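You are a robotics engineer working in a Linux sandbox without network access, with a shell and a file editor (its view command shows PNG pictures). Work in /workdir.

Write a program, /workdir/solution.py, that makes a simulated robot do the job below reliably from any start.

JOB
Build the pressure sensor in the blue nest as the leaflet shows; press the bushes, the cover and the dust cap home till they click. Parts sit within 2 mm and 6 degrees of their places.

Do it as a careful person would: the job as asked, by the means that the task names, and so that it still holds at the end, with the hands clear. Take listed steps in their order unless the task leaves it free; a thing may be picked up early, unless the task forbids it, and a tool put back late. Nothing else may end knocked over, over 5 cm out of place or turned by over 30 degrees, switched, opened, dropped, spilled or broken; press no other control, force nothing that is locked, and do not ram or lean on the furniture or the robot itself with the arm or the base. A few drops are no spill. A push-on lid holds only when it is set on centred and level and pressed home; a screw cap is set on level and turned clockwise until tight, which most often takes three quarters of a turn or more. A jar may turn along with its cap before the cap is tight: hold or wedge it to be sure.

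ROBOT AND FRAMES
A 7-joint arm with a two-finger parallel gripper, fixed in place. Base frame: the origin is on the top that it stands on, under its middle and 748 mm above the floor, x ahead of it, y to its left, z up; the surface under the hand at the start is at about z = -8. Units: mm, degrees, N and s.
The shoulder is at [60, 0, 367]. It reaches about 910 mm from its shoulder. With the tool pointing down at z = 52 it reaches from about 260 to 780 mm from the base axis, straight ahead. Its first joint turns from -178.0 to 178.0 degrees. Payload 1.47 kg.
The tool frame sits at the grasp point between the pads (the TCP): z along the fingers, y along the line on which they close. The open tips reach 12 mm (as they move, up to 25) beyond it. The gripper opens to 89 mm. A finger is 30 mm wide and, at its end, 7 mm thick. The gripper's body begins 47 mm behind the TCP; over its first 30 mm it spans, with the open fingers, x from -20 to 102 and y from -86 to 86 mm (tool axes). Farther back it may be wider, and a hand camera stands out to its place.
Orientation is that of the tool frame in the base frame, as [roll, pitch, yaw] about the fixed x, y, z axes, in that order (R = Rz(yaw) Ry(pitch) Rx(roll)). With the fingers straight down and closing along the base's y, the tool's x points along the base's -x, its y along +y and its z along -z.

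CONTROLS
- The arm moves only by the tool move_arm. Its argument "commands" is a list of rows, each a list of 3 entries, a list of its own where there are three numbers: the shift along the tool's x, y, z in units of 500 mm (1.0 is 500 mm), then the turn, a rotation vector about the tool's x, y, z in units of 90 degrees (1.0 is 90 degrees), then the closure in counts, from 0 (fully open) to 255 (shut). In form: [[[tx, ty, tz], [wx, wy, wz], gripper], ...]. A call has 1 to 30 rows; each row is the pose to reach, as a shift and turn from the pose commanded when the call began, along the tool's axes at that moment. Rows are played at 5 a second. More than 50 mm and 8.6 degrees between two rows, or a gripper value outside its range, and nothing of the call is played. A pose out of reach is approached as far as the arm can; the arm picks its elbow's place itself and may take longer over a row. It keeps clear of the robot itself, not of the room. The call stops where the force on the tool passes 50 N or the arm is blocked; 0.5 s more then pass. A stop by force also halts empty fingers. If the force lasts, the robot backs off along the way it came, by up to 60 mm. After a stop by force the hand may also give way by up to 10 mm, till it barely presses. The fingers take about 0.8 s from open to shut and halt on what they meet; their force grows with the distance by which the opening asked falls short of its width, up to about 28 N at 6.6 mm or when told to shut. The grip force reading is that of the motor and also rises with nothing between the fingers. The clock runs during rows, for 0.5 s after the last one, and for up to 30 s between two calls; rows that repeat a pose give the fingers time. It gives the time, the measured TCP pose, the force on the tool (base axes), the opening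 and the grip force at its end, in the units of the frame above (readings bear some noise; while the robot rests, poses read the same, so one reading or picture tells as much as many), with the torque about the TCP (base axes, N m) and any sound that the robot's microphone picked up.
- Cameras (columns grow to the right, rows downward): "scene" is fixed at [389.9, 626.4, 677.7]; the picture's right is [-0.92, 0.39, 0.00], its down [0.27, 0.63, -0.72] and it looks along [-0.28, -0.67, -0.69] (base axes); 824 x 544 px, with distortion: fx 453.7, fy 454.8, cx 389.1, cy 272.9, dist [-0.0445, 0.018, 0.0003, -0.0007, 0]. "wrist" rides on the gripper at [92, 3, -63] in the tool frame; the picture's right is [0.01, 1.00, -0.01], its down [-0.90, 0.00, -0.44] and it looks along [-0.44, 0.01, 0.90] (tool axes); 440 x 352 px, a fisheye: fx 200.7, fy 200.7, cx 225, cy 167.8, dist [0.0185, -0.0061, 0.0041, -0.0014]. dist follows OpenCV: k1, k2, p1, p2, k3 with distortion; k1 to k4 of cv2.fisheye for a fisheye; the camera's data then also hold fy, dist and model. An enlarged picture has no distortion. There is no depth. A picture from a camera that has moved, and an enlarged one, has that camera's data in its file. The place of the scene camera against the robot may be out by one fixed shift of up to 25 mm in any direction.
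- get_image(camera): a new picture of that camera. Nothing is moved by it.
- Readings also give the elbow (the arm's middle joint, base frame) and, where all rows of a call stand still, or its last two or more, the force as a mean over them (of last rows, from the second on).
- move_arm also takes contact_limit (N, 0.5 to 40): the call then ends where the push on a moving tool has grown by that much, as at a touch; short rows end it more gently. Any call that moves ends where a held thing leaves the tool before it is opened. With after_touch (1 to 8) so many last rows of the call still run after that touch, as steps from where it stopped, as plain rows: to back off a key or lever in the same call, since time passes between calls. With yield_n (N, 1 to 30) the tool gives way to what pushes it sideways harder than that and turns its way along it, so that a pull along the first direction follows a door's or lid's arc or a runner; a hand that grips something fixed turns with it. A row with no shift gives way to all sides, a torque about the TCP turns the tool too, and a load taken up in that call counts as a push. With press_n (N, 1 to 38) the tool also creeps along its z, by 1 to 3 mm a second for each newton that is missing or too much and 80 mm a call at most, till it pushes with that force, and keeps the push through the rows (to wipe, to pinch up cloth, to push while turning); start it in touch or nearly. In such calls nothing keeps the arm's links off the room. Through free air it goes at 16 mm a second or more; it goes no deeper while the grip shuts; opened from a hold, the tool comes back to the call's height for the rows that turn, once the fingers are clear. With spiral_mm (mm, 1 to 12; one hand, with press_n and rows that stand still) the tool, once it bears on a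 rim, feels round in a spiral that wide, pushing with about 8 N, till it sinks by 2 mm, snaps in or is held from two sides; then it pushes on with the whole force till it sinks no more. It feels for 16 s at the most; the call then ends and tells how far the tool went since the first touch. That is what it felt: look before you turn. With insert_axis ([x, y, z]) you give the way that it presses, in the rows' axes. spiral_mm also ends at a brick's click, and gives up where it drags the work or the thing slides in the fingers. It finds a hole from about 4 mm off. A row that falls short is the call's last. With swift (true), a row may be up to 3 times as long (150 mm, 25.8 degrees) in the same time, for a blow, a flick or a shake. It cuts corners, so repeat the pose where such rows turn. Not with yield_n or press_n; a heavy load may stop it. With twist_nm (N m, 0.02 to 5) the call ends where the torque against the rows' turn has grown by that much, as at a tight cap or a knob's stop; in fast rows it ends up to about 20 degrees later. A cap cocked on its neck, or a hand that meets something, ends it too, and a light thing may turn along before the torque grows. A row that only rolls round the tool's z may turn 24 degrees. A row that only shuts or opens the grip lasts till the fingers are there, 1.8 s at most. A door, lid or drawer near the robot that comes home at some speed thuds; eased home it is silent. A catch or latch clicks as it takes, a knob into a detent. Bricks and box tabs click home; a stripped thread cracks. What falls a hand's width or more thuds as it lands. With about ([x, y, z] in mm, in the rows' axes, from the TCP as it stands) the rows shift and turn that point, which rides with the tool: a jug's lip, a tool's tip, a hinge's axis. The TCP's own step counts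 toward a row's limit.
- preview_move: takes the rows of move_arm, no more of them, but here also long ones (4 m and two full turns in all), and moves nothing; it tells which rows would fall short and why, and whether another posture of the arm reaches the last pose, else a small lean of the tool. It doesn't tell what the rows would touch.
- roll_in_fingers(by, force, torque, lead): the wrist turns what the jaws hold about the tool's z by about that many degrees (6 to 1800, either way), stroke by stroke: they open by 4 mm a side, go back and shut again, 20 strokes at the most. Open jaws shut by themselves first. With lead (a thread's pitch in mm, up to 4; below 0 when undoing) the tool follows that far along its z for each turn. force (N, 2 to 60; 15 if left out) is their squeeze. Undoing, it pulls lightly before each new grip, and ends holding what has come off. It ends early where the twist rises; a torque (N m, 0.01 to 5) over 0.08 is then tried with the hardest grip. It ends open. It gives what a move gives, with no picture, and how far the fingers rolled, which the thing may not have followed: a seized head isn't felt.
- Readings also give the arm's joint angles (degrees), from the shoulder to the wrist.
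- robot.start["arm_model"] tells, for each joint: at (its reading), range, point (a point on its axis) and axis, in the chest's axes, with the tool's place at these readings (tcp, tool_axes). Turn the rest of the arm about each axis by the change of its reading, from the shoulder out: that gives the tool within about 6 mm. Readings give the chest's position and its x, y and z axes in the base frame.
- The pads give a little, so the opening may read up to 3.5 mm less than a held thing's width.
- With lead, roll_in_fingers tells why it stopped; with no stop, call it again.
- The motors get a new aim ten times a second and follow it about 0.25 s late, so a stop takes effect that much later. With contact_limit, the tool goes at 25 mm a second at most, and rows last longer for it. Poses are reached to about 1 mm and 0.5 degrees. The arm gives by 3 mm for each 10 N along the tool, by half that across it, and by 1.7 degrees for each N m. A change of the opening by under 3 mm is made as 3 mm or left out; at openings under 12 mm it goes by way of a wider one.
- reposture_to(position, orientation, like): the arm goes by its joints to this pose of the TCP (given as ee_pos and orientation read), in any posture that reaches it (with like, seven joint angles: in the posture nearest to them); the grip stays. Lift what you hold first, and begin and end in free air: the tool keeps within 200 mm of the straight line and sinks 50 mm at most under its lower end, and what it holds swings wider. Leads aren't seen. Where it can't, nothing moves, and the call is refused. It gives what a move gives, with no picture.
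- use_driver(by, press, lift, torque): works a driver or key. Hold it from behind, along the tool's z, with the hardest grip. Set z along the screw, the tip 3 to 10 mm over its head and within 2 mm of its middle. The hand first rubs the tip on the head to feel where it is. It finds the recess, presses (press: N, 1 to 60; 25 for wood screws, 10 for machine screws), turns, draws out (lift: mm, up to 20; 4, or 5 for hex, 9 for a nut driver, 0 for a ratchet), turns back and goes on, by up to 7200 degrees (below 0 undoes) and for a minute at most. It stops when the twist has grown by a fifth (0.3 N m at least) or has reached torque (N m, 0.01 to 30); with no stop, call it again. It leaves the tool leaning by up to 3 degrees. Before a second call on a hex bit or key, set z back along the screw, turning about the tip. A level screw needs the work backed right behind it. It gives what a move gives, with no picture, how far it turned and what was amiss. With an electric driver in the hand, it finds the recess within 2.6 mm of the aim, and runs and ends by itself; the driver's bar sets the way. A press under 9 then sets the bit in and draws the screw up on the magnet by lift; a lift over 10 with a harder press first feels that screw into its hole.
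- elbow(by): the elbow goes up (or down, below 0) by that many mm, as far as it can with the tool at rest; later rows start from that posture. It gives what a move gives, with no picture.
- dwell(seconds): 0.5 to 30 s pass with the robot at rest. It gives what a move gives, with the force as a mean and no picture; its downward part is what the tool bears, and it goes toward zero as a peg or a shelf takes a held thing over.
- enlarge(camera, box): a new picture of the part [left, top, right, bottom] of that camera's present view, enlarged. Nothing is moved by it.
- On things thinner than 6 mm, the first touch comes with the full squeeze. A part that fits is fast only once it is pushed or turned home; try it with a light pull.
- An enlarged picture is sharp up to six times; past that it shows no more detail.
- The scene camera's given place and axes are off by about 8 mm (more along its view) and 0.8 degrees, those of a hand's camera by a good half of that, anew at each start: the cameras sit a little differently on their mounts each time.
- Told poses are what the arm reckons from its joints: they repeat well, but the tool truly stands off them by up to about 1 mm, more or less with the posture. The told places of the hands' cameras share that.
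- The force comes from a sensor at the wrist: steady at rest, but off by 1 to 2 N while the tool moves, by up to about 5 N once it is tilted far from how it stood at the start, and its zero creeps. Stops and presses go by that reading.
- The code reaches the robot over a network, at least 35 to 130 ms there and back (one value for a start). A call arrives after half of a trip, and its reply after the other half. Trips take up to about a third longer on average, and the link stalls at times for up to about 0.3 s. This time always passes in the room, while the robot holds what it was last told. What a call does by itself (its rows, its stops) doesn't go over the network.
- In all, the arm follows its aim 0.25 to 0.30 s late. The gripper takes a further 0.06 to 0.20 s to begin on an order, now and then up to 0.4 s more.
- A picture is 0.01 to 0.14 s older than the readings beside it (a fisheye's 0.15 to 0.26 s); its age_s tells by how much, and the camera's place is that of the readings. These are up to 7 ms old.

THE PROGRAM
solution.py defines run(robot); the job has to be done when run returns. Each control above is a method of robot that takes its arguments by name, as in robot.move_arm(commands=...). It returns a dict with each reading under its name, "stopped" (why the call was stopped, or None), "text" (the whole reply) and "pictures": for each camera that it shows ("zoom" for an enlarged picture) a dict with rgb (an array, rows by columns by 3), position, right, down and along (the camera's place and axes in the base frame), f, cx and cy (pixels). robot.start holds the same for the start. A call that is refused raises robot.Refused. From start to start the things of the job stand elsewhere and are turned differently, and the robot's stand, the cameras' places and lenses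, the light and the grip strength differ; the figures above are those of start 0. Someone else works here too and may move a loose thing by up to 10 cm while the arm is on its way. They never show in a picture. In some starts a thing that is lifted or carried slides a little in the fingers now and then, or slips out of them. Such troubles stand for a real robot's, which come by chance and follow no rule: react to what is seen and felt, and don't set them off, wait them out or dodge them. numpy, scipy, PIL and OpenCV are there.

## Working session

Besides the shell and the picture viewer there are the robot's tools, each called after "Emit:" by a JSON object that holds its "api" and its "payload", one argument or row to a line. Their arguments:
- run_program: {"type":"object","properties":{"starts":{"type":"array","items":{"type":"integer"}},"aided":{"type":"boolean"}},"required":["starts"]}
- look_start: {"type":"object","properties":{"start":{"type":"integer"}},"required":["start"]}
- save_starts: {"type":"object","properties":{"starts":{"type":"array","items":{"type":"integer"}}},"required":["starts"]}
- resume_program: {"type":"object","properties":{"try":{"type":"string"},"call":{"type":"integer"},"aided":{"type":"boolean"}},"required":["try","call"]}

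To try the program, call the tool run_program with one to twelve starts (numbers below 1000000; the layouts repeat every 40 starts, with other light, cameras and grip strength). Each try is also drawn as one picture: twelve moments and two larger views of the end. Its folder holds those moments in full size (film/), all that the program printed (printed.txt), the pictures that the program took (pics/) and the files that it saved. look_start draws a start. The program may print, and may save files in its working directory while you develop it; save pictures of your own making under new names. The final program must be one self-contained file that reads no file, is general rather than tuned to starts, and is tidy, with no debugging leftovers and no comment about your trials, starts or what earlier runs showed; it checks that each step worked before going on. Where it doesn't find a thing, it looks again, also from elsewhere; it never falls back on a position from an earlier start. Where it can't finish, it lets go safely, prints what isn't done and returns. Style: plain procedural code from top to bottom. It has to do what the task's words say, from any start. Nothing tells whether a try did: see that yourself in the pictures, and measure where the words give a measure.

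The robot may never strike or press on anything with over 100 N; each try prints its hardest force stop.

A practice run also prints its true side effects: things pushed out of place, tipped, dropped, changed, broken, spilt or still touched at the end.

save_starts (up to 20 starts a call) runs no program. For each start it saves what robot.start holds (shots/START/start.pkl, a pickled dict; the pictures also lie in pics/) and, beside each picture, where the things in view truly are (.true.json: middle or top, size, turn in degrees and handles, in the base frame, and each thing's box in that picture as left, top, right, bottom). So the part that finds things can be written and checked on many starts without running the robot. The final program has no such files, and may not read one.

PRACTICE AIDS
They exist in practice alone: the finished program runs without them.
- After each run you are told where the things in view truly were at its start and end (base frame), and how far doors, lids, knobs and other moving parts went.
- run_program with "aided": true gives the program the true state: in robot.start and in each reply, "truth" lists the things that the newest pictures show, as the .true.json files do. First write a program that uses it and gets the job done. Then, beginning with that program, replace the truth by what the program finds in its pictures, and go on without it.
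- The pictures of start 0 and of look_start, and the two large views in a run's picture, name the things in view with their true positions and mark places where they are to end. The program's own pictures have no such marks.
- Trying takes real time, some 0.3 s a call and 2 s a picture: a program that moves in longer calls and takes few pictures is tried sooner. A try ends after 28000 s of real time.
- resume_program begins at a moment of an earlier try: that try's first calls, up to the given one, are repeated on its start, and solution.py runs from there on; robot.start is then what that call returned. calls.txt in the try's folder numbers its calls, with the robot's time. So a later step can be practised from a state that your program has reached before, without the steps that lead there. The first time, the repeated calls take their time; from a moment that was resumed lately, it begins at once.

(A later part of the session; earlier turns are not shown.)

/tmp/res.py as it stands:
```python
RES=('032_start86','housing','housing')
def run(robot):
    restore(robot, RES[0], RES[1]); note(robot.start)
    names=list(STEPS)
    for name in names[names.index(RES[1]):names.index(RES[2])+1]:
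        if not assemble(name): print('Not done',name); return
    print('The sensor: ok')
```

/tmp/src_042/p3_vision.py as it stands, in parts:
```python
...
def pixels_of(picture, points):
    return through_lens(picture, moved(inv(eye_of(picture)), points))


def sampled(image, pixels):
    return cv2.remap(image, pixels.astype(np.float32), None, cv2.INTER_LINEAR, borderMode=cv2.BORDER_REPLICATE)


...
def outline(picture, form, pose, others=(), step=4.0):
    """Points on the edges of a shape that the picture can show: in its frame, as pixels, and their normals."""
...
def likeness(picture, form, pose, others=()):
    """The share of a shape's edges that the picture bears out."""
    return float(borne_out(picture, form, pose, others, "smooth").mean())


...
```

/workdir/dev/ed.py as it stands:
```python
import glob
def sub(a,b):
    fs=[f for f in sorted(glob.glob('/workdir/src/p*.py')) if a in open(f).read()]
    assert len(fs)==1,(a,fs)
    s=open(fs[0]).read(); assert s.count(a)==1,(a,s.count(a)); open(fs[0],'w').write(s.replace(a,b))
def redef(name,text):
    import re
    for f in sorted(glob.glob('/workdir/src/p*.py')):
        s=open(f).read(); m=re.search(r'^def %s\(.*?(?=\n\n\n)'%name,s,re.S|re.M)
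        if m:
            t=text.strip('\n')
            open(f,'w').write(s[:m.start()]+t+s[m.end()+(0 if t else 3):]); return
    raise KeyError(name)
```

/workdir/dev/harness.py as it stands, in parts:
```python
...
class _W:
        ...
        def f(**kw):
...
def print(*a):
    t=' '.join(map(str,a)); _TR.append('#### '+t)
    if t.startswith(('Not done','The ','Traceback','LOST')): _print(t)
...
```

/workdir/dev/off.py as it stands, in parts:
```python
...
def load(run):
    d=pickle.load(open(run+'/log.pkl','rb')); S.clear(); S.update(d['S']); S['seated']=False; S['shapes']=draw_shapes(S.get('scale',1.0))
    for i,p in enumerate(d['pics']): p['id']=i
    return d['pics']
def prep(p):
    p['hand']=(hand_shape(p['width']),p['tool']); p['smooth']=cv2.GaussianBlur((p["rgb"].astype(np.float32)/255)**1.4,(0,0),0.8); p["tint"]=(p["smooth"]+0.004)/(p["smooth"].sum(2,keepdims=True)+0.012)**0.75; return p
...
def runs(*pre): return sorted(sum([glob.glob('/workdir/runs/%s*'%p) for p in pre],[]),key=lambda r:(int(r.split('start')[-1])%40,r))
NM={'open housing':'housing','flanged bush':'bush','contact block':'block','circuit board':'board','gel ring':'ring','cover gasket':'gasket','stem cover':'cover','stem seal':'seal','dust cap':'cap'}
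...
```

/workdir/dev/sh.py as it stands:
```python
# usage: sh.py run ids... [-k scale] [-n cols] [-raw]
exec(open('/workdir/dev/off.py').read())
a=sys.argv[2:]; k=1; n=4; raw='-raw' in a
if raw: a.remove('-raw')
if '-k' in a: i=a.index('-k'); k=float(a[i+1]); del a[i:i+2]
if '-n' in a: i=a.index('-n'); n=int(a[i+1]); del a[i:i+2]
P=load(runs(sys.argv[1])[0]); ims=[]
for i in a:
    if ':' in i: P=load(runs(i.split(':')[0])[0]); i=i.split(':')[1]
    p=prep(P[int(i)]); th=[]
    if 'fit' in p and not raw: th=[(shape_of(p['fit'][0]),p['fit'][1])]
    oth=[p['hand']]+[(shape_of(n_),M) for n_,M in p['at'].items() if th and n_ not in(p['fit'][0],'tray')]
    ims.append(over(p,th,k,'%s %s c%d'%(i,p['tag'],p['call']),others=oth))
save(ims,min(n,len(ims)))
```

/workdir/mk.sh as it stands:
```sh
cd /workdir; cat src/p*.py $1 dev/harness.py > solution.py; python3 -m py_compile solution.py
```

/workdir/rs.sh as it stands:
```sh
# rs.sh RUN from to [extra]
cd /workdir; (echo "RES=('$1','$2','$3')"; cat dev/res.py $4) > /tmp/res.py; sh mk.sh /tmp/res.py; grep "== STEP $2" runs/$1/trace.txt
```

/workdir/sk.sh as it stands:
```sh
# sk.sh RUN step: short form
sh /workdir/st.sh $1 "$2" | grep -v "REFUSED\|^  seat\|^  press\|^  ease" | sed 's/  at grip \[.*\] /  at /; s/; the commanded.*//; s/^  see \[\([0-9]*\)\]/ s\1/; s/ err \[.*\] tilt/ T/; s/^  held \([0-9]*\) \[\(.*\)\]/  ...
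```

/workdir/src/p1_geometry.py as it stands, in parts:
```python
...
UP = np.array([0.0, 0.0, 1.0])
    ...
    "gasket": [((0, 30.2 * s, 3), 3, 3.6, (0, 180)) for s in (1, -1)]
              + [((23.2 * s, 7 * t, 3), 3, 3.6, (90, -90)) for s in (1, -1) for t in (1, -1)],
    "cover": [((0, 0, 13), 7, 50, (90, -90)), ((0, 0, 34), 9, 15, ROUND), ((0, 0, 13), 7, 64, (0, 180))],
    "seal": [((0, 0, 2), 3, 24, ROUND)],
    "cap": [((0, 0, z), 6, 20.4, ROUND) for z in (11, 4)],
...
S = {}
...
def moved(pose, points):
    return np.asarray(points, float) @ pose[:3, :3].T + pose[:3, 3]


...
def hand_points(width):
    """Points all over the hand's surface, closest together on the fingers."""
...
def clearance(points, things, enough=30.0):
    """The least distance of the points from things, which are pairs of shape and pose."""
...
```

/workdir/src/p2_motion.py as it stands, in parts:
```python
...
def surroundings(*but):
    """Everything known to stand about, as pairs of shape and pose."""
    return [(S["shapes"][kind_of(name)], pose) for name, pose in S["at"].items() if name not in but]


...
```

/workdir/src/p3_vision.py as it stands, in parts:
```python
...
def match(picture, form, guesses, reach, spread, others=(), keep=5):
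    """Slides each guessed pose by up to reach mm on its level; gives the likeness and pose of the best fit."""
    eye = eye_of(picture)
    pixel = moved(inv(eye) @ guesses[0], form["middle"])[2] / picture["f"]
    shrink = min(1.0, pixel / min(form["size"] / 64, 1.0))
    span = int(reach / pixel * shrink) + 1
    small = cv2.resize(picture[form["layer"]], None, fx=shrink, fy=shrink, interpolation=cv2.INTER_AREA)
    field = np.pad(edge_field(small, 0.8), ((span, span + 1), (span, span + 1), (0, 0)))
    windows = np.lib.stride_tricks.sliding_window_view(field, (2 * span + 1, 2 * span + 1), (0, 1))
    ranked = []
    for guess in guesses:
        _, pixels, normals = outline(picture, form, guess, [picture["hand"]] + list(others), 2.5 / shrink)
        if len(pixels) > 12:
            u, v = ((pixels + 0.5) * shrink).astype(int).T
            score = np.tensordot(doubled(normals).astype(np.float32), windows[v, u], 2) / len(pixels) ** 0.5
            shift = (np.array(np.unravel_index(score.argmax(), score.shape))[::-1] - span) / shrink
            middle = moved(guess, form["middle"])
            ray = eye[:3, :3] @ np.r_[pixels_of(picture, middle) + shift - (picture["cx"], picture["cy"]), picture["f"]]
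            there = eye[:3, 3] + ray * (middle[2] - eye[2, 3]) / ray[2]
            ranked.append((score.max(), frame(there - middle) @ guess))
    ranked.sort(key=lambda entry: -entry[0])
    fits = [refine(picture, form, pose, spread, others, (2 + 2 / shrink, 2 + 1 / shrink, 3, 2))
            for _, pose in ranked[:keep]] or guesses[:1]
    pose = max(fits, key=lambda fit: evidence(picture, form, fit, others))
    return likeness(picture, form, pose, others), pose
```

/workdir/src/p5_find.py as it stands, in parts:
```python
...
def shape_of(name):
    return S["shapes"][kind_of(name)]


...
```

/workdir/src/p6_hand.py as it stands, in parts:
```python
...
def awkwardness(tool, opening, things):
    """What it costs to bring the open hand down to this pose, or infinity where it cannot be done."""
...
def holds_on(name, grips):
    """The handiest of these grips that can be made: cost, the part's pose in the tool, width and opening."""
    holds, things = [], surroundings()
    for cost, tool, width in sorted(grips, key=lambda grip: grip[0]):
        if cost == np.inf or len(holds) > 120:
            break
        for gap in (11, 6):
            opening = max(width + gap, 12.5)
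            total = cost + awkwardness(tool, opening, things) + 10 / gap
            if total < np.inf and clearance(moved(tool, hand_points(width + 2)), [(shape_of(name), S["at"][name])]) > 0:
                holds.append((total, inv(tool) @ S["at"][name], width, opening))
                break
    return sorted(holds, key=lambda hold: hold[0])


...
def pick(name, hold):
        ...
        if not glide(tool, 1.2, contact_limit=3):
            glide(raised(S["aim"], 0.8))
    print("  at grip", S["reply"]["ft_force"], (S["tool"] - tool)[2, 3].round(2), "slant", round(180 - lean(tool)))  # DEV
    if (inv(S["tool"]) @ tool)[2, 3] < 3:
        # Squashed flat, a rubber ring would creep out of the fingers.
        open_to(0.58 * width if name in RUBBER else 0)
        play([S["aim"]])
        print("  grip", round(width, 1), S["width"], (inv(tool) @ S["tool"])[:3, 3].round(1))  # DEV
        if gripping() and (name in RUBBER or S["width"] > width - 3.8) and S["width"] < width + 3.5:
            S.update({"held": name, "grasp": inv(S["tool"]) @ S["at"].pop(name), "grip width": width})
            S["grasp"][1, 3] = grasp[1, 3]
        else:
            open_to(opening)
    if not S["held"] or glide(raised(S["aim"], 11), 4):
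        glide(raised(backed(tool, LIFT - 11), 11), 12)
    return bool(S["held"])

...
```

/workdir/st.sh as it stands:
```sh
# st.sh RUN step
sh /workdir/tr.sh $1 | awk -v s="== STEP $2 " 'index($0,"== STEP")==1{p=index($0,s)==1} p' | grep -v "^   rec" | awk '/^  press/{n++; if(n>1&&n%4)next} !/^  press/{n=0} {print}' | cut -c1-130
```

View /workdir/view/s.png

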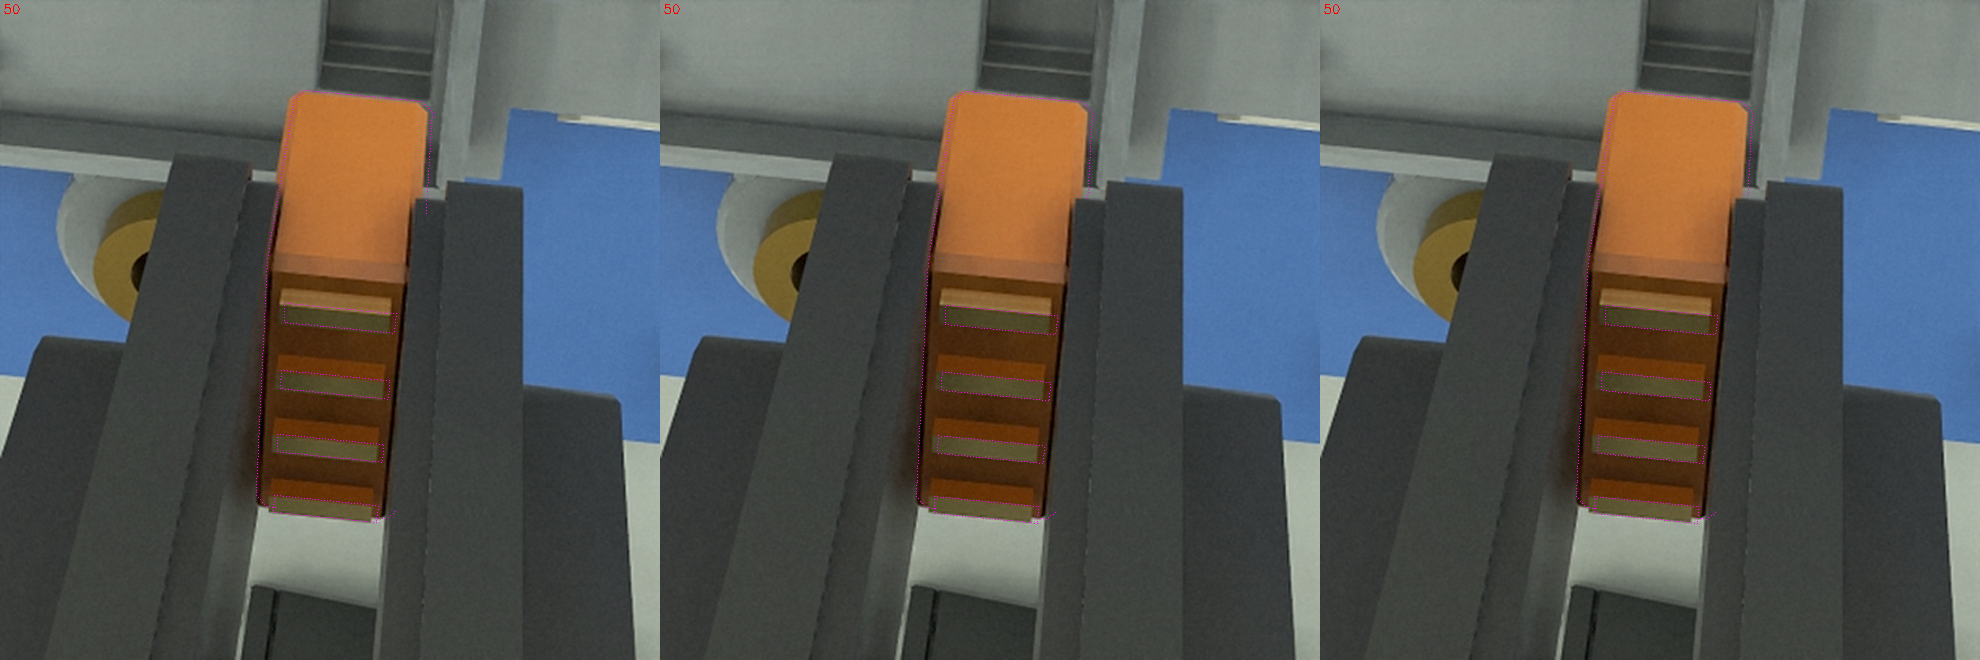

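```bash
cd /workdir && python3 dev/sh.py 045_start117 94 96 97 98 100 101 104 107 045_start115:88 89 045_start140:25 26 -n 4 -k 1; awk '/== STEP gasket/{p=1} p' runs/045_start117/trace.txt | awk '/held 95/{p=1} p' | head -75 | cut -c1-170 | grep -v "^####   press"
```

```text
####   held 95 [-1.25 -0.96 -0.56 -0.78  0.9   0.91] 0.95
395 637.0 mov [228.6, 578.0, 82.1] [-178.9, 20.5, 96.0] F[0.1, -0.5, -0.3] w3.6 g25.0 j[75, 62, 1, 61, -7, 77, -17]   
396 638.8 mov [228.7, 577.6, 57.9] [-178.9, 20.6, 96.0] F[0.0, -0.3, -0.2] w3.6 g24.9 j[75, 64, 1, 60, -7, 75, -17] {'contact_limit': 4}  
####   held 96 [ 0.24 -0.06 -0.06 -0.14  0.18 -0.06] 0.94
####   seat 97 [-0.11 -1.12 -0.19] 0.52 0.72
399 641.7 mov [227.2, 577.7, 56.0] [-178.5, 21.1, 96.6] F[0.2, -0.4, -0.2] w3.6 g24.6 j[75, 65, 1, 59, -7, 76, -17] {'contact_limit': 4}  
400 643.0 mov [227.4, 577.8, 55.7] [-178.5, 21.0, 96.6] F[0.2, -0.8, 1.8] w3.6 g25.3 j[75, 66, 1, 59, -7, 76, -17] {'contact_limit': 3}  
####   down (0, 0) [-3.54 -0.56 -9.76] [ 0.  -0.  -0.2] [0.2, -0.8, 1.8]
401 644.2 mov [227.4, 577.8, 54.4] [-178.5, 21.0, 96.6] F[0.1, 0.0, -0.2] w12.8 g0.0 j[75, 66, 1, 59, -7, 76, -17]   
402 645.6 mov [227.5, 577.7, 64.1] [-178.5, 21.0, 96.6] F[0.0, -0.4, -0.4] w12.8 g0.1 j[75, 64, 1, 59, -7, 77, -17]   
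403 647.1 mov [227.5, 577.9, 107.2] [-178.5, 21.0, 96.6] F[0.0, -0.5, 0.0] w12.8 g0.1 j[75, 60, 2, 60, -7, 80, -18]   
404 648.3 rep [201.5, 555.8, 136.1] [-179.9, 15.2, 76.4] F[0.2, 0.1, -0.2] w12.8 g0.1 j[75, 45, 1, 82, -1, 68, 0]   
405 649.2 mov [201.5, 556.3, 136.3] [-179.8, 15.2, 76.5] F[0.5, -0.1, -0.2] w12.8 g0.1 j[75, 45, 1, 82, -1, 69, 0]   
####   see [98] 0.78 lean 11.2 err [-0.1 -0.4 -0.8] tilt 9
####   seat 99 [-0.23 -0.43 -0.22] 0.38 0.76
#### gasket misfit [ 1.5  6.3 12.2] t 649.2
408 653.5 mov [201.3, 555.9, 136.4] [-179.9, 15.0, 76.5] F[0.1, 0.0, -0.4] w44.0 g0.0 j[75, 45, 1, 82, -1, 68, 0]   
409 655.7 rep [197.5, 575.2, 79.4] [-179.9, -0.1, 4.8] F[0.0, 0.2, -0.1] w44.0 g0.1 j[77, 43, 0, 98, 0, 39, 72]   
410 657.5 mov [198.1, 575.5, 62.5] [-179.9, -0.1, 4.8] F[0.3, 0.3, 0.0] w44.0 g0.1 j[76, 46, 0, 97, 0, 37, 72] {'contact_limit': 4}  
####   seat 100 [-0.84 -0.5  -0.06] 0.07 0.77
412 660.1 mov [197.0, 575.8, 61.6] [-179.9, -0.1, 4.9] F[0.3, 0.5, -0.2] w44.0 g0.1 j[77, 46, 0, 97, 0, 37, 72]   
413 662.7 mov [197.6, 575.5, 52.8] [-179.9, -0.1, 4.8] F[0.3, -0.3, 0.6] w44.0 g1.0 j[77, 47, 0, 97, 0, 36, 72] {'contact_limit': 3} stopped in row 10: the force on the t
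414 664.0 mov [197.6, 575.5, 52.7] [-179.9, -0.1, 4.9] F[0.4, -0.6, 2.6] w44.0 g1.1 j[77, 47, 0, 97, 0, 36, 72]   
415 665.2 mov [197.6, 575.3, 52.5] [-179.7, -0.1, 4.8] F[0.7, -0.3, 3.4] w44.4 g0.6 j[76, 47, 0, 97, 0, 36, 72]   
416 666.4 mov [197.6, 575.4, 52.4] [-179.6, -0.1, 4.8] F[0.6, -1.2, 5.3] w44.4 g1.0 j[76, 47, 0, 97, 0, 36, 72]   
417 667.7 mov [197.6, 575.4, 52.4] [-179.6, -0.1, 4.8] F[0.4, -1.2, 5.3] w44.4 g1.1 j[76, 47, 0, 97, 0, 36, 72]   
418 668.9 mov [197.5, 575.4, 52.3] [-179.6, -0.1, 4.8] F[0.3, -2.4, 7.2] w44.8 g2.1 j[76, 47, 0, 97, 0, 36, 72]   
419 670.1 mov [197.5, 575.6, 52.0] [-179.6, -0.1, 4.8] F[-0.2, -3.3, 9.0] w45.2 g3.5 j[76, 47, 0, 97, 0, 36, 72]   
420 671.4 mov [197.5, 575.5, 51.9] [-179.4, -0.1, 4.8] F[-0.7, -2.5, 9.9] w45.2 g3.7 j[76, 47, 0, 97, 0, 35, 72]   
421 672.6 mov [197.5, 575.7, 51.8] [-179.4, -0.1, 4.8] F[-0.6, -2.9, 11.7] w45.6 g4.0 j[76, 47, 0, 97, 0, 35, 72]   
422 673.9 mov [197.3, 575.7, 51.7] [-179.3, -0.1, 4.8] F[-0.3, -2.6, 12.8] w46.0 g4.8 j[76, 47, 0, 97, 0, 35, 72]   
423 675.6 mov [197.4, 575.7, 51.5] [-179.3, -0.1, 5.0] F[-0.8, -4.5, 14.9] w45.6 g6.6 j[76, 47, 0, 97, 0, 35, 72]   
424 676.9 mov [197.4, 575.7, 51.5] [-179.2, -0.1, 4.9] F[-0.7, -4.6, 14.9] w45.6 g7.2 j[76, 47, 0, 97, 0, 35, 72]   
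425 678.1 mov [197.3, 575.8, 51.5] [-179.3, -0.2, 4.9] F[-0.8, -5.1, 16.9] w45.6 g7.1 j[76, 47, 0, 97, 0, 35, 72]   
426 679.3 mov [197.3, 575.8, 51.4] [-179.2, -0.2, 4.9] F[-0.3, -4.8, 17.7] w45.6 g7.8 j[76, 47, 0, 97, 0, 35, 72]   
427 680.6 mov [197.3, 575.9, 51.4] [-179.3, -0.3, 4.9] F[-0.6, -5.6, 19.4] w46.0 g9.1 j[77, 47, 0, 97, 0, 35, 72]   
428 681.8 mov [197.3, 576.1, 51.2] [-179.3, -0.3, 4.9] F[-0.9, -6.3, 21.3] w46.8 g9.4 j[77, 47, 0, 97, 0, 35, 72]   
429 683.0 mov [197.3, 576.3, 51.0] [-179.3, -0.2, 4.9] F[-1.8, -6.5, 22.7] w47.2 g10.2 j[76, 47, 0, 97, 0, 35, 72]   
430 684.3 mov [197.3, 576.2, 50.8] [-179.1, -0.2, 4.9] F[-1.2, -6.1, 23.6] w47.2 g11.2 j[76, 47, 0, 97, 0, 35, 72]   
431 686.0 mov [197.4, 576.4, 50.5] [-179.2, 0.0, 4.9] F[-1.3, -7.4, 25.5] w47.2 g13.9 j[76, 47, 0, 97, 0, 35, 71]   
432 687.3 mov [197.4, 576.4, 50.5] [-179.2, 0.1, 4.9] F[-1.3, -7.5, 25.7] w47.2 g13.7 j[76, 47, 0, 97, 0, 35, 71]   
433 688.5 mov [197.4, 576.4, 50.5] [-179.1, 0.0, 4.9] F[-0.8, -6.9, 26.9] w47.2 g13.8 j[76, 47, 0, 97, 0, 35, 71]   
434 689.7 mov [197.4, 576.2, 50.3] [-179.1, 0.0, 4.9] F[-1.3, -7.6, 28.5] w47.6 g14.1 j[76, 47, 0, 97, 0, 35, 72]   
435 691.0 mov [197.3, 576.4, 50.0] [-179.1, 0.0, 4.8] F[-1.6, -8.4, 30.0] w48.4 g16.2 j[76, 47, 0, 97, 0, 35, 72]   
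436 692.2 mov [197.3, 576.4, 49.8] [-179.0, -0.1, 4.8] F[-0.9, -8.3, 31.2] w48.8 g16.8 j[76, 47, 0, 97, 0, 35, 72]   
437 693.5 mov [197.6, 576.9, 49.6] [-179.0, -0.1, 4.7] F[-1.5, -9.0, 33.0] w49.2 g18.0 j[76, 47, 0, 97, 0, 35, 72]   
438 694.7 mov [197.6, 577.0, 49.4] [-179.0, 0.0, 4.7] F[-2.4, -9.4, 34.6] w49.6 g19.0 j[76, 47, 0, 97, 0, 35, 72]   
439 695.9 mov [197.6, 576.9, 49.4] [-178.8, -0.1, 4.7] F[-1.6, -8.6, 34.3] w49.6 g19.1 j[76, 47, 0, 97, 0, 34, 72]   
440 697.7 mov [197.4, 576.8, 48.7] [-178.4, 0.0, 4.7] F[-2.3, -10.0, 36.8] w50.0 g22.0 j[76, 47, 0, 98, 0, 34, 71]   
```

View /workdir/view/s.png

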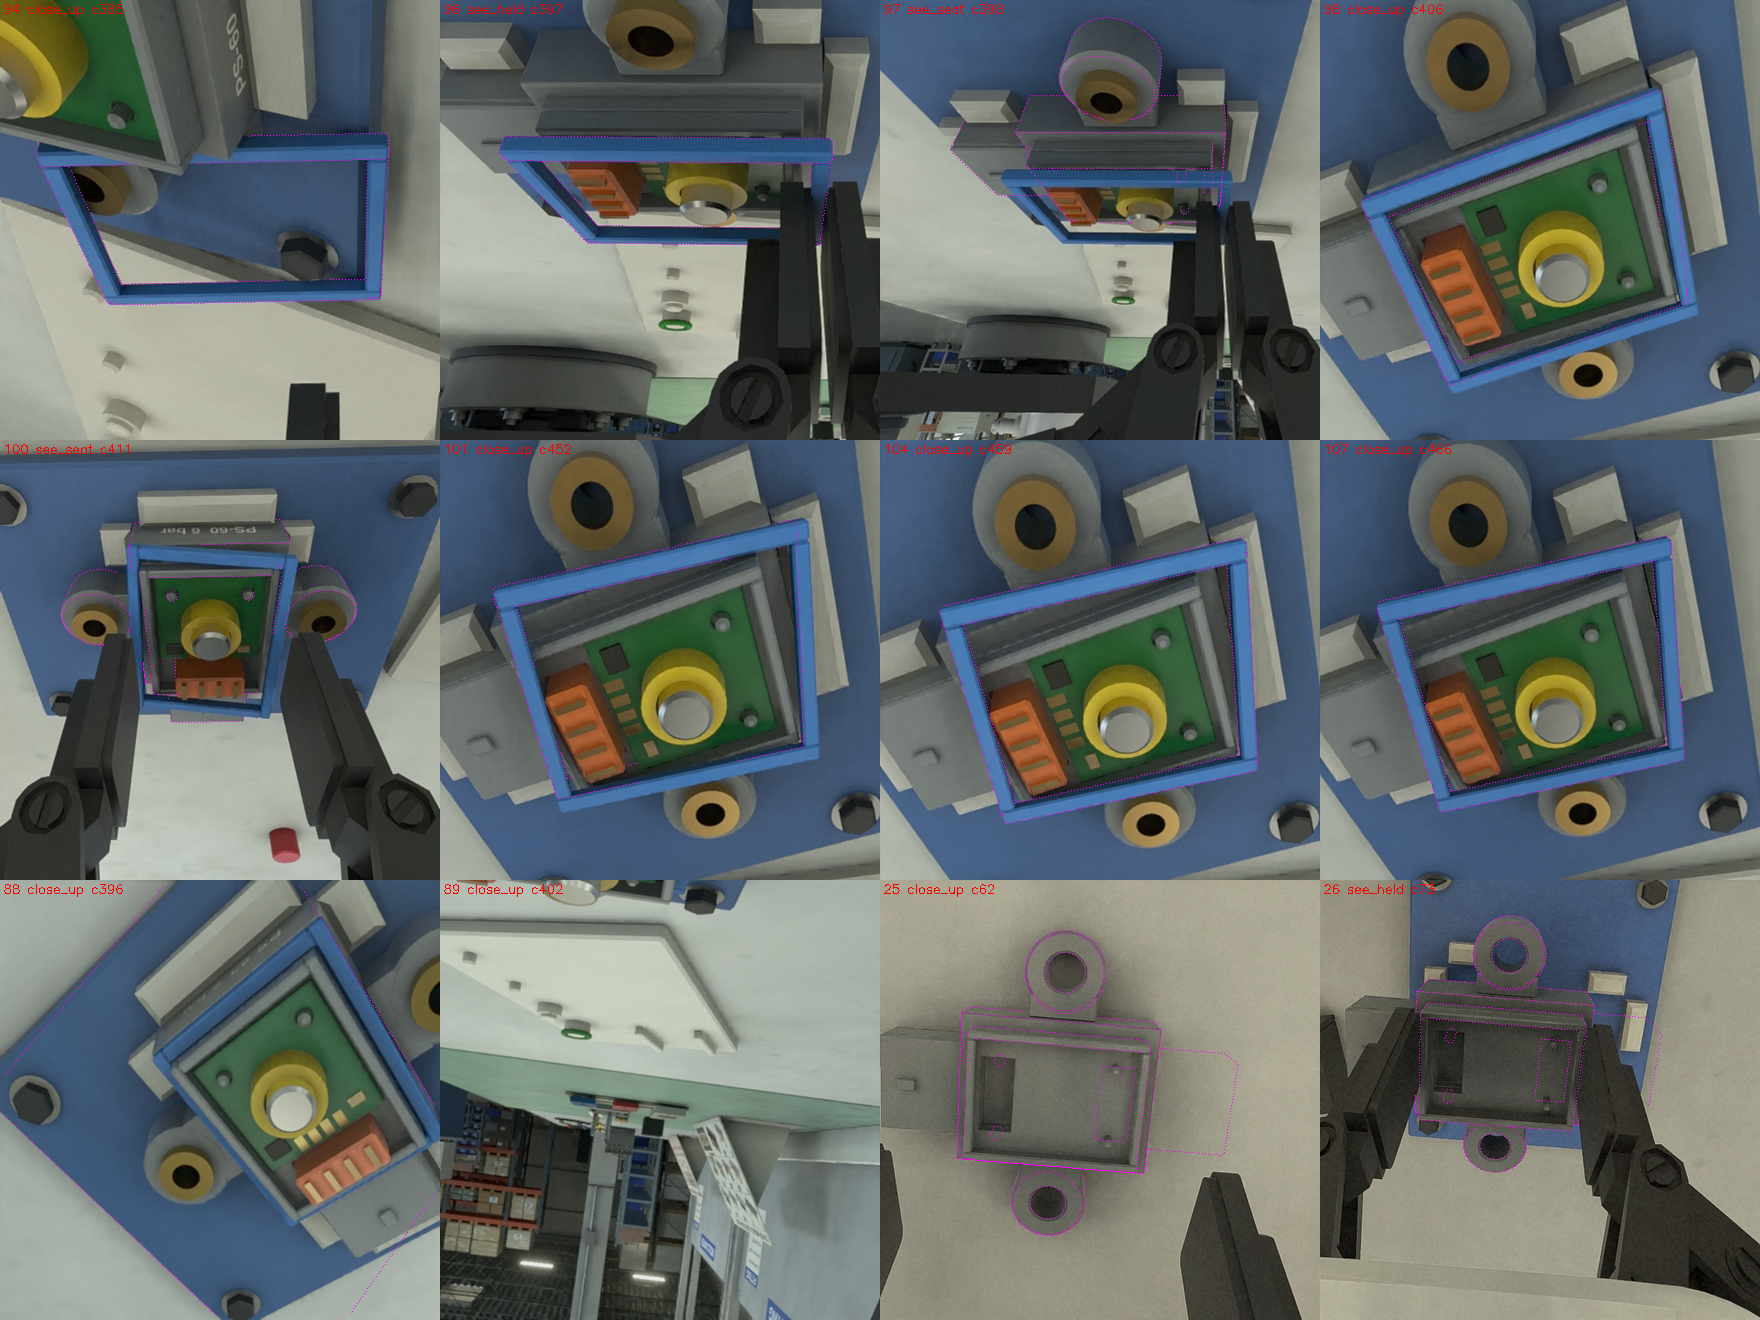

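```bash
cd /workdir && python3 - <<'E'
import re,glob,collections,numpy as np
W=collections.defaultdict(list)
for r in sorted(glob.glob('runs/04[1-5]*')):
    T=open(r+'/trace.txt').read()
    for s in re.split(r'#### == STEP ',T)[1:]:
        n=s.split(' call')[0]
        for a,b in re.findall(r'####   grip (\S+) (\S+)',s): W[n.split()[0]].append(round(float(b)-float(a),1))
        if n=='gasket':
            print(r[14:],[' '.join(x.split()) for x in re.findall(r'misfit \[(.*?)\]',s)][1:5],[' '.join(x.split()) for x in re.findall(r'down \(.*?\) \[(.*?)\]',s)],max([0]+[float(x) for x in re.findall(r'####   press .*, (\S+)\] ',s)]))
for k,v in W.items(): v=sorted(v); print(k,len(v),v[:6],v[len(v)//2],v[-6:])
E
sh sk.sh 045_start113 ring; grep -h "gasket" runs/00*/printed.txt runs/01*/printed.txt 2>/dev/null | grep -i "grip" | head
```

```text
91 ['137.9 -29.1 15.4', '0.4 6. 4.6', '0.8 0.7 0.9'] ['-0.02 0.55 -10.29'] 14.9
92 ['0.3 7.3 2.1', '0.3 3.3 0.7', '0.3 0.2 0.2'] ['-0.28 -0.01 -9.57'] 41.3
93 ['0.5 5.9 4.6', '0.3 1.5 1.9', '2.9 5.1 11.6', '0.8 0.8 0.7'] ['0.02 -0.01 -9.26'] 19.0
94 ['0.3 5.3 5.2', '0.3 0.2 0.4'] ['0.12 -0.19 -9.46'] 17.4
95 ['0.2 6.5 2.3', '1.2 0.5 7.4', '0.2 -0.3 3.3'] ['-0.02 -0.08 -9.24'] 18.2
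96 ['0.2 7. 2.5', '0.2 0.6 0.6'] ['0.01 0.08 -9.7'] 17.2
97 ['0.2 7.1 0.9', '0.4 -0.3 1.6'] ['-0.44 -0.36 -9.32'] 24.2
98 ['0.4 7. 1.', '0.3 0. 1.6'] ['0.11 0.05 -9.16'] 16.6
101 ['0.3 6.6 4.5', '0.7 -0.2 0.1'] ['3.89 0.06 -10.03'] 17.8
102 ['0.5 5. 4.', '0.4 0. 0.'] ['0.4 -0.32 -10.'] 18.6
103 ['355.9 -12.4 58.1', '0.4 5.3 4.4', '0.4 -0.1 0.'] ['-0.3 0.12 -9.5'] 17.0
104 ['0.4 8.6 1.9', '0.5 0.1 0.1'] ['-0.25 -0.16 -9.96'] 16.4
107 ['0.1 7.7 2.3', '0.3 0.1 0.1'] ['-0.28 0.05 -10.12'] 16.0
108 ['0. 5.8 5.7', '0.7 0.3 0.2'] ['-0.01 0.39 -10.22'] 16.3
109 ['0.4 5.7 4.5', '0.2 0.3 0.1'] ['-0.48 0.19 -9.78'] 14.8
110 ['346.8 -13.2 39.7', '0.4 7.8 1.7', '0.2 0.2 0.6'] ['0.26 0.13 -9.65'] 16.4
142 ['0.5 7.5 1.8', '0.5 -0. 0.1'] ['0.18 0.22 -9.89'] 14.6
151 ['0.3 8.1 1.2', '0.1 0.2 0.2'] ['0.52 -0.04 -10.09'] 15.6
113 ['214. -20.6 20.2', '0.3 7.5 1.9', '0.5 0.1 0.2'] ['0.57 -0.28 -10.19'] 16.3
114 ['0.2 7.7 0.4', '0.7 0.5 0.1'] ['0.05 0.33 -9.44'] 17.7
115 ['0.2 6.5 4.8', '0.8 -0.3 0.1'] ['0.14 0.22 -10.3'] 16.2
116 ['0.9 8.7 0.4', '0.6 -0.1 0.1'] ['2.14 -0.46 -11.01'] 16.0
117 ['56.6 -6.7 18.7', '55.5 -6.4 18.3', '1.5 6.3 12.2', '3.2 0.7 13.9'] ['-3.54 -0.56 -9.76'] 39.9
125 ['0.5 4.2 5.5', '0.4 1.6 0.6', '0.4 0.4 0.1'] ['0.2 0.25 -9.78'] 14.7
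128 ['0.5 9.1 0.9', '1.2 9.1 1.7', '0.3 0.1 0.'] ['1.24 -0.02 -9.78'] 15.7
139 ['0.2 7.3 2.8', '0.3 0.2 0.3'] ['-0.41 -0.31 -10.28'] 14.8
140 ['0.1 5.5 5.', '0.2 0.1 0.3'] ['-0.33 -0.08 -9.66'] 14.1
145 ['0.4 6.8 2.9', '0.3 0.2 0.2'] ['-0.02 -0.04 -9.89'] 15.1
146 ['0.3 6.7 5.7', '0.1 0.3 0.2'] ['-0.13 -0.33 -10.22'] 15.8
housing 36 [-40.5, -0.3, -0.3, -0.3, -0.3, -0.2] -0.1 [0.1, 0.1, 0.1, 0.1, 0.2, 0.2]
bush 103 [-17.1, -16.8, -15.3, -12.7, -12.7, -12.7] -0.5 [0.0, 0.1, 0.1, 0.1, 0.2, 0.2]
block 72 [-25.1, -24.2, -0.3, -0.3, -0.2, -0.2] 0.0 [0.2, 0.2, 0.2, 3.2, 3.6, 3.6]
board 59 [-0.6, -0.6, -0.6, -0.6, -0.6, -0.6] -0.1 [0.1, 0.1, 0.1, 0.1, 0.2, 0.3]
ring 78 [-11.1, -9.1, -8.4, -8.4, -8.4, -8.3] -0.6 [0.1, 0.1, 0.1, 0.1, 0.1, 0.1]
gasket 35 [-0.3, -0.3, -0.3, -0.2, -0.2, -0.2] -0.1 [0.1, 0.1, 0.1, 0.2, 0.2, 0.3]
cover 33 [-14.5, -0.9, -0.9, -0.8, -0.8, -0.7] -0.2 [0.1, 0.1, 0.2, 0.2, 0.2, 0.3]
seal 26 [-1.0, -1.0, -1.0, -0.9, -0.8, -0.8] -0.5 [-0.3, -0.3, -0.2, -0.1, -0.1, -0.1]
cap 31 [-20.1, -0.6, -0.6, -0.5, -0.5, -0.5] -0.3 [-0.1, -0.1, -0.1, 0.0, 0.1, 0.2]
== STEP ring call 337; s89 1.0 lean 0.0 T 0
M [221.8 -19. 0. ] t 537.6; s90 1.0 lean 0.0 T 0; at -0.04 slant 0; grip 19.5 18.8; h91 [ 0.28 -0.28 -0.41 0.06 0.12 0.42] 0.87; h92 [-0.12 0.01 0.02 0.05 -0.01 0.22] 0.83; down (0, 0) [ 0.03 -0.01 -11.91] [0. 0.1 0.3] [0.6, -0.1, 0.3]; h94 [ 0.04 -0. -0.01 0.02 -0.02 0.11] 0.8; down (0, 0) [ -0.44 0.28 -12.25] [ 0. 0.1 -0.2] [0.6, 0.1, 0.4]; h96 [-0.06 -0. -0.03 0. 0.03 0.26] 0.83; down (1, 0) [ -0.58 0.35 -12.61] [0. 0.1 0.1] [0.3, 0.4, 0.5]; h98 [ 0.02 0.01 0.02 -0.01 -0.05 0.02] 0.82; down (-1, 0) [ -0.75 0.35 -13.61] [-0.2 -0.6 -0. ] [0.7, 0.2, 0.3]; h100 [-0.15 0.03 -0.14 0.01 0.53 0.14] 0.83; down (0, 1) [ 0.15 -0.45 -12.29] [0.2 0.2 0.1] [0.1, -0.2, 0.7]; h102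 [0.13 0. 0.06 0.05 0.03 0.04] 0.83; down (0, -1) [-0.1 0.21 -2.41] [-0.1 -0.1 -0.4] [0.8, -0.1, 0.3]; s104 0.98 lean 0.1 T 0
M [0.9 0.1 0.2] t 610.3;
snap 27 gasket grip [np.float64(135.33976346194476), np.float64(172.36153621581622), np.float64(275.817024682473), np.float64(312.8387974363445)] 477.6 286.8 -10.2 (440, 440, 3) 0.7
```

```bash
cd /workdir && cat dev/res.py && cat > /tmp/e1.py <<'E'
exec(open('/workdir/dev/ed.py').read())
sub('''for s in (1, -1) for t in (1, -1)],
    "cover": [((0, 0, 13)''','''for s in (1, -1) for t in (1, -1)]
              + [((0, 0, 3), 3, 50, (90, -90)), ((0, 0, 3), 3, 64, (0, 180))],
    "cover": [((0, 0, 13)''')
sub('S["width"] < width + 3.5','S["width"] < width + 1.2')
sub('''    holds, things = [], surroundings()
''','''    holds, things, others = [], surroundings(), surroundings(name)
''')
sub('''        for gap in (11, 6):
            opening = max(width + gap, 12.5)
            total = cost + awkwardness(tool, opening, things) + 10 / gap
            if total < np.inf and clearance(moved(tool, hand_points(width + 2)), [(shape_of(name), S["at"][name])]) > 0:
''','''        closing = moved(tool, hand_points(width + 2))
        if clearance(closing, [(shape_of(name), S["at"][name])]) <= 0 or clearance(closing + UP, others, 1) <= 0:
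            continue
        for gap in (11, 6):
            opening = max(width + gap, 12.5)
            total = cost + awkwardness(tool, opening, things) + 10 / gap
            if total < np.inf:
''')
sub('''    pixel = moved(inv(eye) @ guesses[0], form["middle"])[2] / picture["f"]''','''    pixel = max(moved(inv(eye) @ guesses[0], form["middle"])[2], 50) / picture["f"]''')
E
python3 /tmp/e1.py; sh rs.sh 045_start117 gasket gasket; grep -n "see \[104\]" -B3 -A3 runs/045_start117/trace.txt | cut -c1-100
```

```text
def run(robot):
    restore(robot, RES[0], RES[1]); note(robot.start)
    names=list(STEPS)
    for name in names[names.index(RES[1]):names.index(RES[2])+1]:
        if not assemble(name): print('Not done',name); return
    print('The sensor: ok')
#### == STEP gasket call 322
594-455 730.5 mov [207.7, 585.7, 322.5] [-179.9, -0.1, 76.4] F[0.4, 0.4, -0.2] w48.4 g0.2 j[72, 27, 
595-457 732.0 rep [201.0, 559.7, 137.2] [-179.9, 15.1, 76.4] F[0.1, 0.2, -0.2] w48.4 g0.0 j[74, 46, 
596-458 732.9 mov [201.1, 560.0, 137.9] [-179.9, 15.0, 76.3] F[0.2, -0.2, 0.1] w48.4 g0.0 j[74, 46, 
597:####   see [104] 0.71 lean 12.8 err [ 0.2 -0.8  0.3] tilt 13
598-####   seat 105 [ 0.48 -0.63 -0.18] 0.24 0.78
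599-#### gasket misfit [ 5.7  7.7 16. ] t 732.9
600-461 747.5 rep [209.9, 587.7, 321.4] [179.9, 0.0, 76.3] F[0.4, 0.5, 0.1] w48.4 g0.0 j[73, 27, 4, 
```

```bash
cd /workdir && sed -i "s/note(robot.start)$/note(robot.start); S.update(aim=S['tool'].copy(),closure=None); open_to(S['width'])/" dev/res.py && sh rs.sh 045_start117 gasket gasket
```

```text
#### == STEP gasket call 322
```

Emit:
{"api": "resume_program", "payload": {
  "try": "runs/045_start117",
  "call": 458,
  "aided": true
}}

```text
start 117: the program ran to its end; ended at 828 s after 71 calls; force stops 0; side effects: none; picture: runs/046_start117/film.png
truly, at the start (base frame, mm): open housing middle [137.0, 773.0, 4.0], turned 14.0 degrees; contact block middle [19.0, 448.0, 1.0], turned -41.0 degrees; circuit board middle [345.0, 394.0, -1.0], turned 141.0 degrees; gel ring middle [172.0, 365.0, 10.0], turned -94.0 degrees; cover gasket middle [236.0, 285.0, 9.0], turned -92.0 degrees; stem seal middle [169.0, 317.0, 9.0], turned 67.0 degrees; stem cover middle [246.0, 760.0, 14.0], turned -108.0 degrees; flanged bush middle [85.0, 499.0, 0.0], turned -8.0 degrees; flanged bush middle [271.0, 455.0, 8.0], turned -175.0 degrees; dust cap middle [-24.0, 496.0, 0.0], turned 99.0 degrees; kitting board middle [213.0, 364.0, 1.0], turned -94.0 degrees
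truly, at the end (base frame, mm): open housing middle [185.0, 576.0, 16.0], turned -84.0 degrees; contact block middle [180.0, 575.0, 25.0], turned -85.0 degrees; circuit board middle [203.0, 577.0, 30.0], turned -84.0 degrees; gel ring middle [203.0, 577.0, 28.0], turned -159.0 degrees; cover gasket middle [201.0, 582.0, 28.0], turned -93.0 degrees; stem seal middle [169.0, 317.0, 9.0], turned 67.0 degrees; stem cover middle [246.0, 760.0, 14.0], turned -108.0 degrees; flanged bush middle [194.0, 615.0, 13.0], turned -13.0 degrees; flanged bush middle [202.0, 538.0, 13.0], turned -143.0 degrees; dust cap middle [-24.0, 496.0, 0.0], turned 99.0 degrees; kitting board middle [213.0, 364.0, 1.0], turned -94.0 degrees
Not done gasket
real 92 cpu 28
```

```bash
cd /workdir && grep "####" runs/046_start117/trace.txt | cut -c1-170 | head -30; python3 dev/sh.py 046 2 4 5 6 7 8 9 10 -n 4 -k 0.8
```

```text
#### == STEP gasket call 1
####   see [0] 0.29 lean 0.2 err [  35.4 -298.9  -19.1] tilt 13
####   see [1] 0.34 lean 0.2 err [  35.4 -298.9  -19.1] tilt 13
####    rec 3 board [(0, 0.12, -136), (133, 0.32, -21), (179, 0.31, -40), (16, 0.12, -137), (34, 0.3, -66), (64, 0.31, -37)]
####    rec 3 seal [(0, 1.0, 116)]
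####   see [3] 1.0 lean 0.1 err [-0.8 -0.7 -3.7] tilt 0
####    rec 4 gasket [(0, 0.35, 21), (18, 0.52, 58), (35, 0.55, 70), (64, 0.5, 42)]
####    rec 5 gasket [(0, 0.33, -2), (20, 0.34, 27), (27, 0.57, 136), (57, 0.44, 66)]
####    rec 6 gasket [(0, 0.3, -17), (5, 0.4, 48), (35, 0.34, 13), (57, 0.36, -1)]
####    rec 7 gasket [(0, 0.42, 48), (14, 0.53, 111), (34, 0.56, 134), (61, 0.54, 104)]
####    rec 8 gasket [(0, 0.43, 52)]
#### Not done gasket
```

View /workdir/view/s.png

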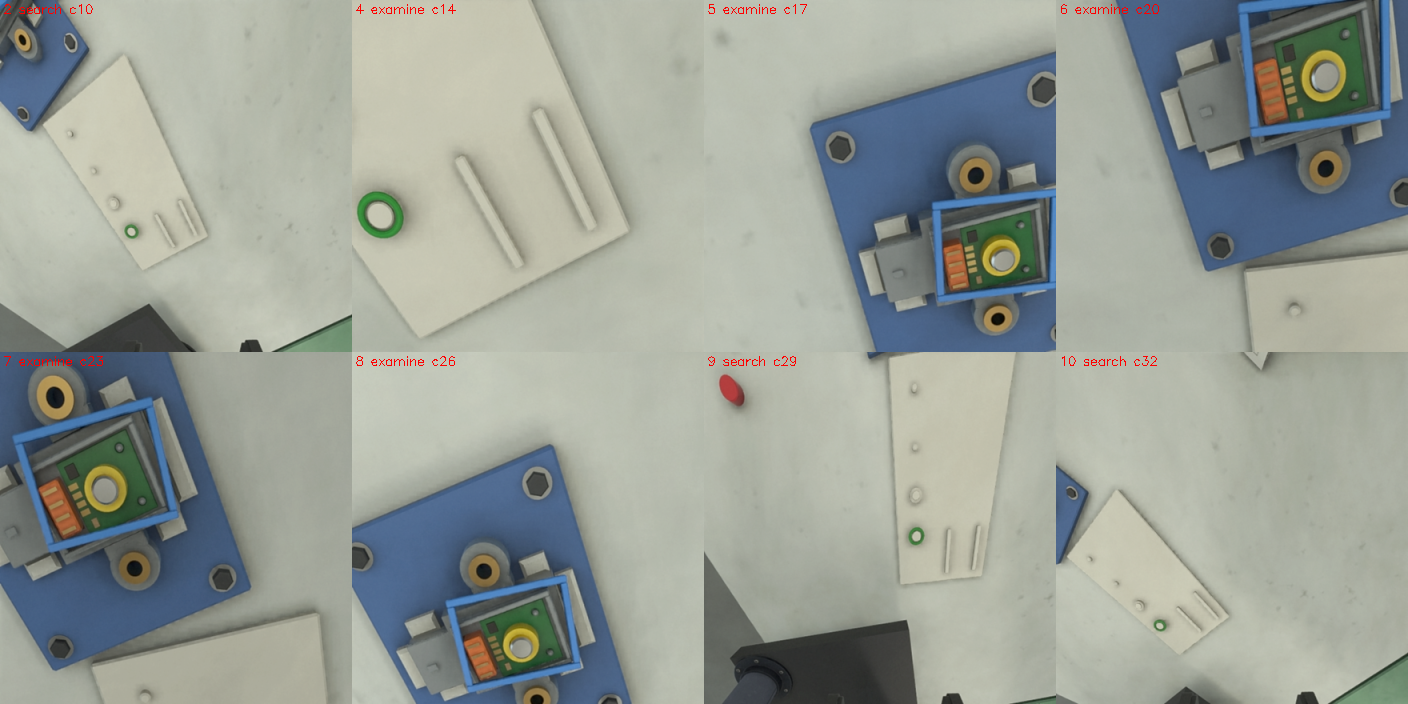

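```bash
cd /workdir && cat > dev/g3.py <<'E'
# grey share inside fitted grey parts
exec(open('/workdir/dev/off.py').read())
R=[]
for r in runs(*sys.argv[1:]):
    P=load(r)
    for i,p in enumerate(P):
        if p['tag'] not in('close_up','examine') or 'fit' not in p or p['fit'][0] not in('cover','housing'): continue
        k,M=p['fit']; S['mount']=p['mount']; prep(p); f=S['shapes'][k]
        ts=[t for t in p['truth'] or [] if NM.get(t['name'])==k]
        ok=bool(ts) and norm(ts[0]['centre']-moved(M,f['middle']))<6
        _,u,_=outline(p,f,M,[p['hand']])
        if len(u)<5: continue
        c=pixels_of(p,moved(M,f['middle']))
        col=sampled(p['smooth'],u+(c-u)*np.array([.15,.4])[:,None,None]); sat=cv2.cvtColor(col,cv2.COLOR_RGB2HSV)[...,1]
        R.append((ok,k,r[14:],i,round(likeness(p,f,M),2),[round(float((sat<t).mean()),2) for t in(.35,.45,.55)]))
for x in sorted([x for x in R if x[0]],key=lambda x:x[5][1])[:10]: print(x)
print(len(R))
for x in R:
    if not x[0] and x[4]>.4: print(x)
E
python3 dev/g3.py 040 041 042 044 045
```

```text
(np.True_, 'cover', '044_start151', 190, 0.84, [0.65, 0.79, 0.91])
(np.True_, 'cover', '044_start151', 202, 0.77, [0.65, 0.8, 0.91])
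(np.True_, 'cover', '044_start151', 196, 0.77, [0.66, 0.81, 0.93])
(np.True_, 'cover', '044_start151', 199, 0.83, [0.66, 0.81, 0.94])
(np.True_, 'cover', '044_start151', 222, 0.8, [0.64, 0.81, 0.94])
(np.True_, 'cover', '044_start151', 225, 0.81, [0.68, 0.81, 0.91])
(np.True_, 'cover', '044_start151', 193, 0.78, [0.69, 0.82, 0.92])
(np.True_, 'cover', '044_start151', 206, 0.82, [0.65, 0.82, 0.92])
(np.True_, 'cover', '044_start151', 216, 0.88, [0.65, 0.82, 0.93])
(np.True_, 'cover', '044_start151', 231, 0.82, [0.67, 0.82, 0.93])
339
(np.False_, 'housing', '045_start140', 22, 0.65, [1.0, 1.0, 1.0])
(np.False_, 'housing', '045_start140', 24, 0.65, [1.0, 1.0, 1.0])
(np.False_, 'housing', '045_start140', 25, 0.59, [1.0, 1.0, 1.0])
(np.False_, 'cover', '044_start151', 203, 0.89, [0.7, 0.81, 0.91])
(np.False_, 'cover', '045_start115', 88, 0.65, [0.29, 0.3, 0.35])
```

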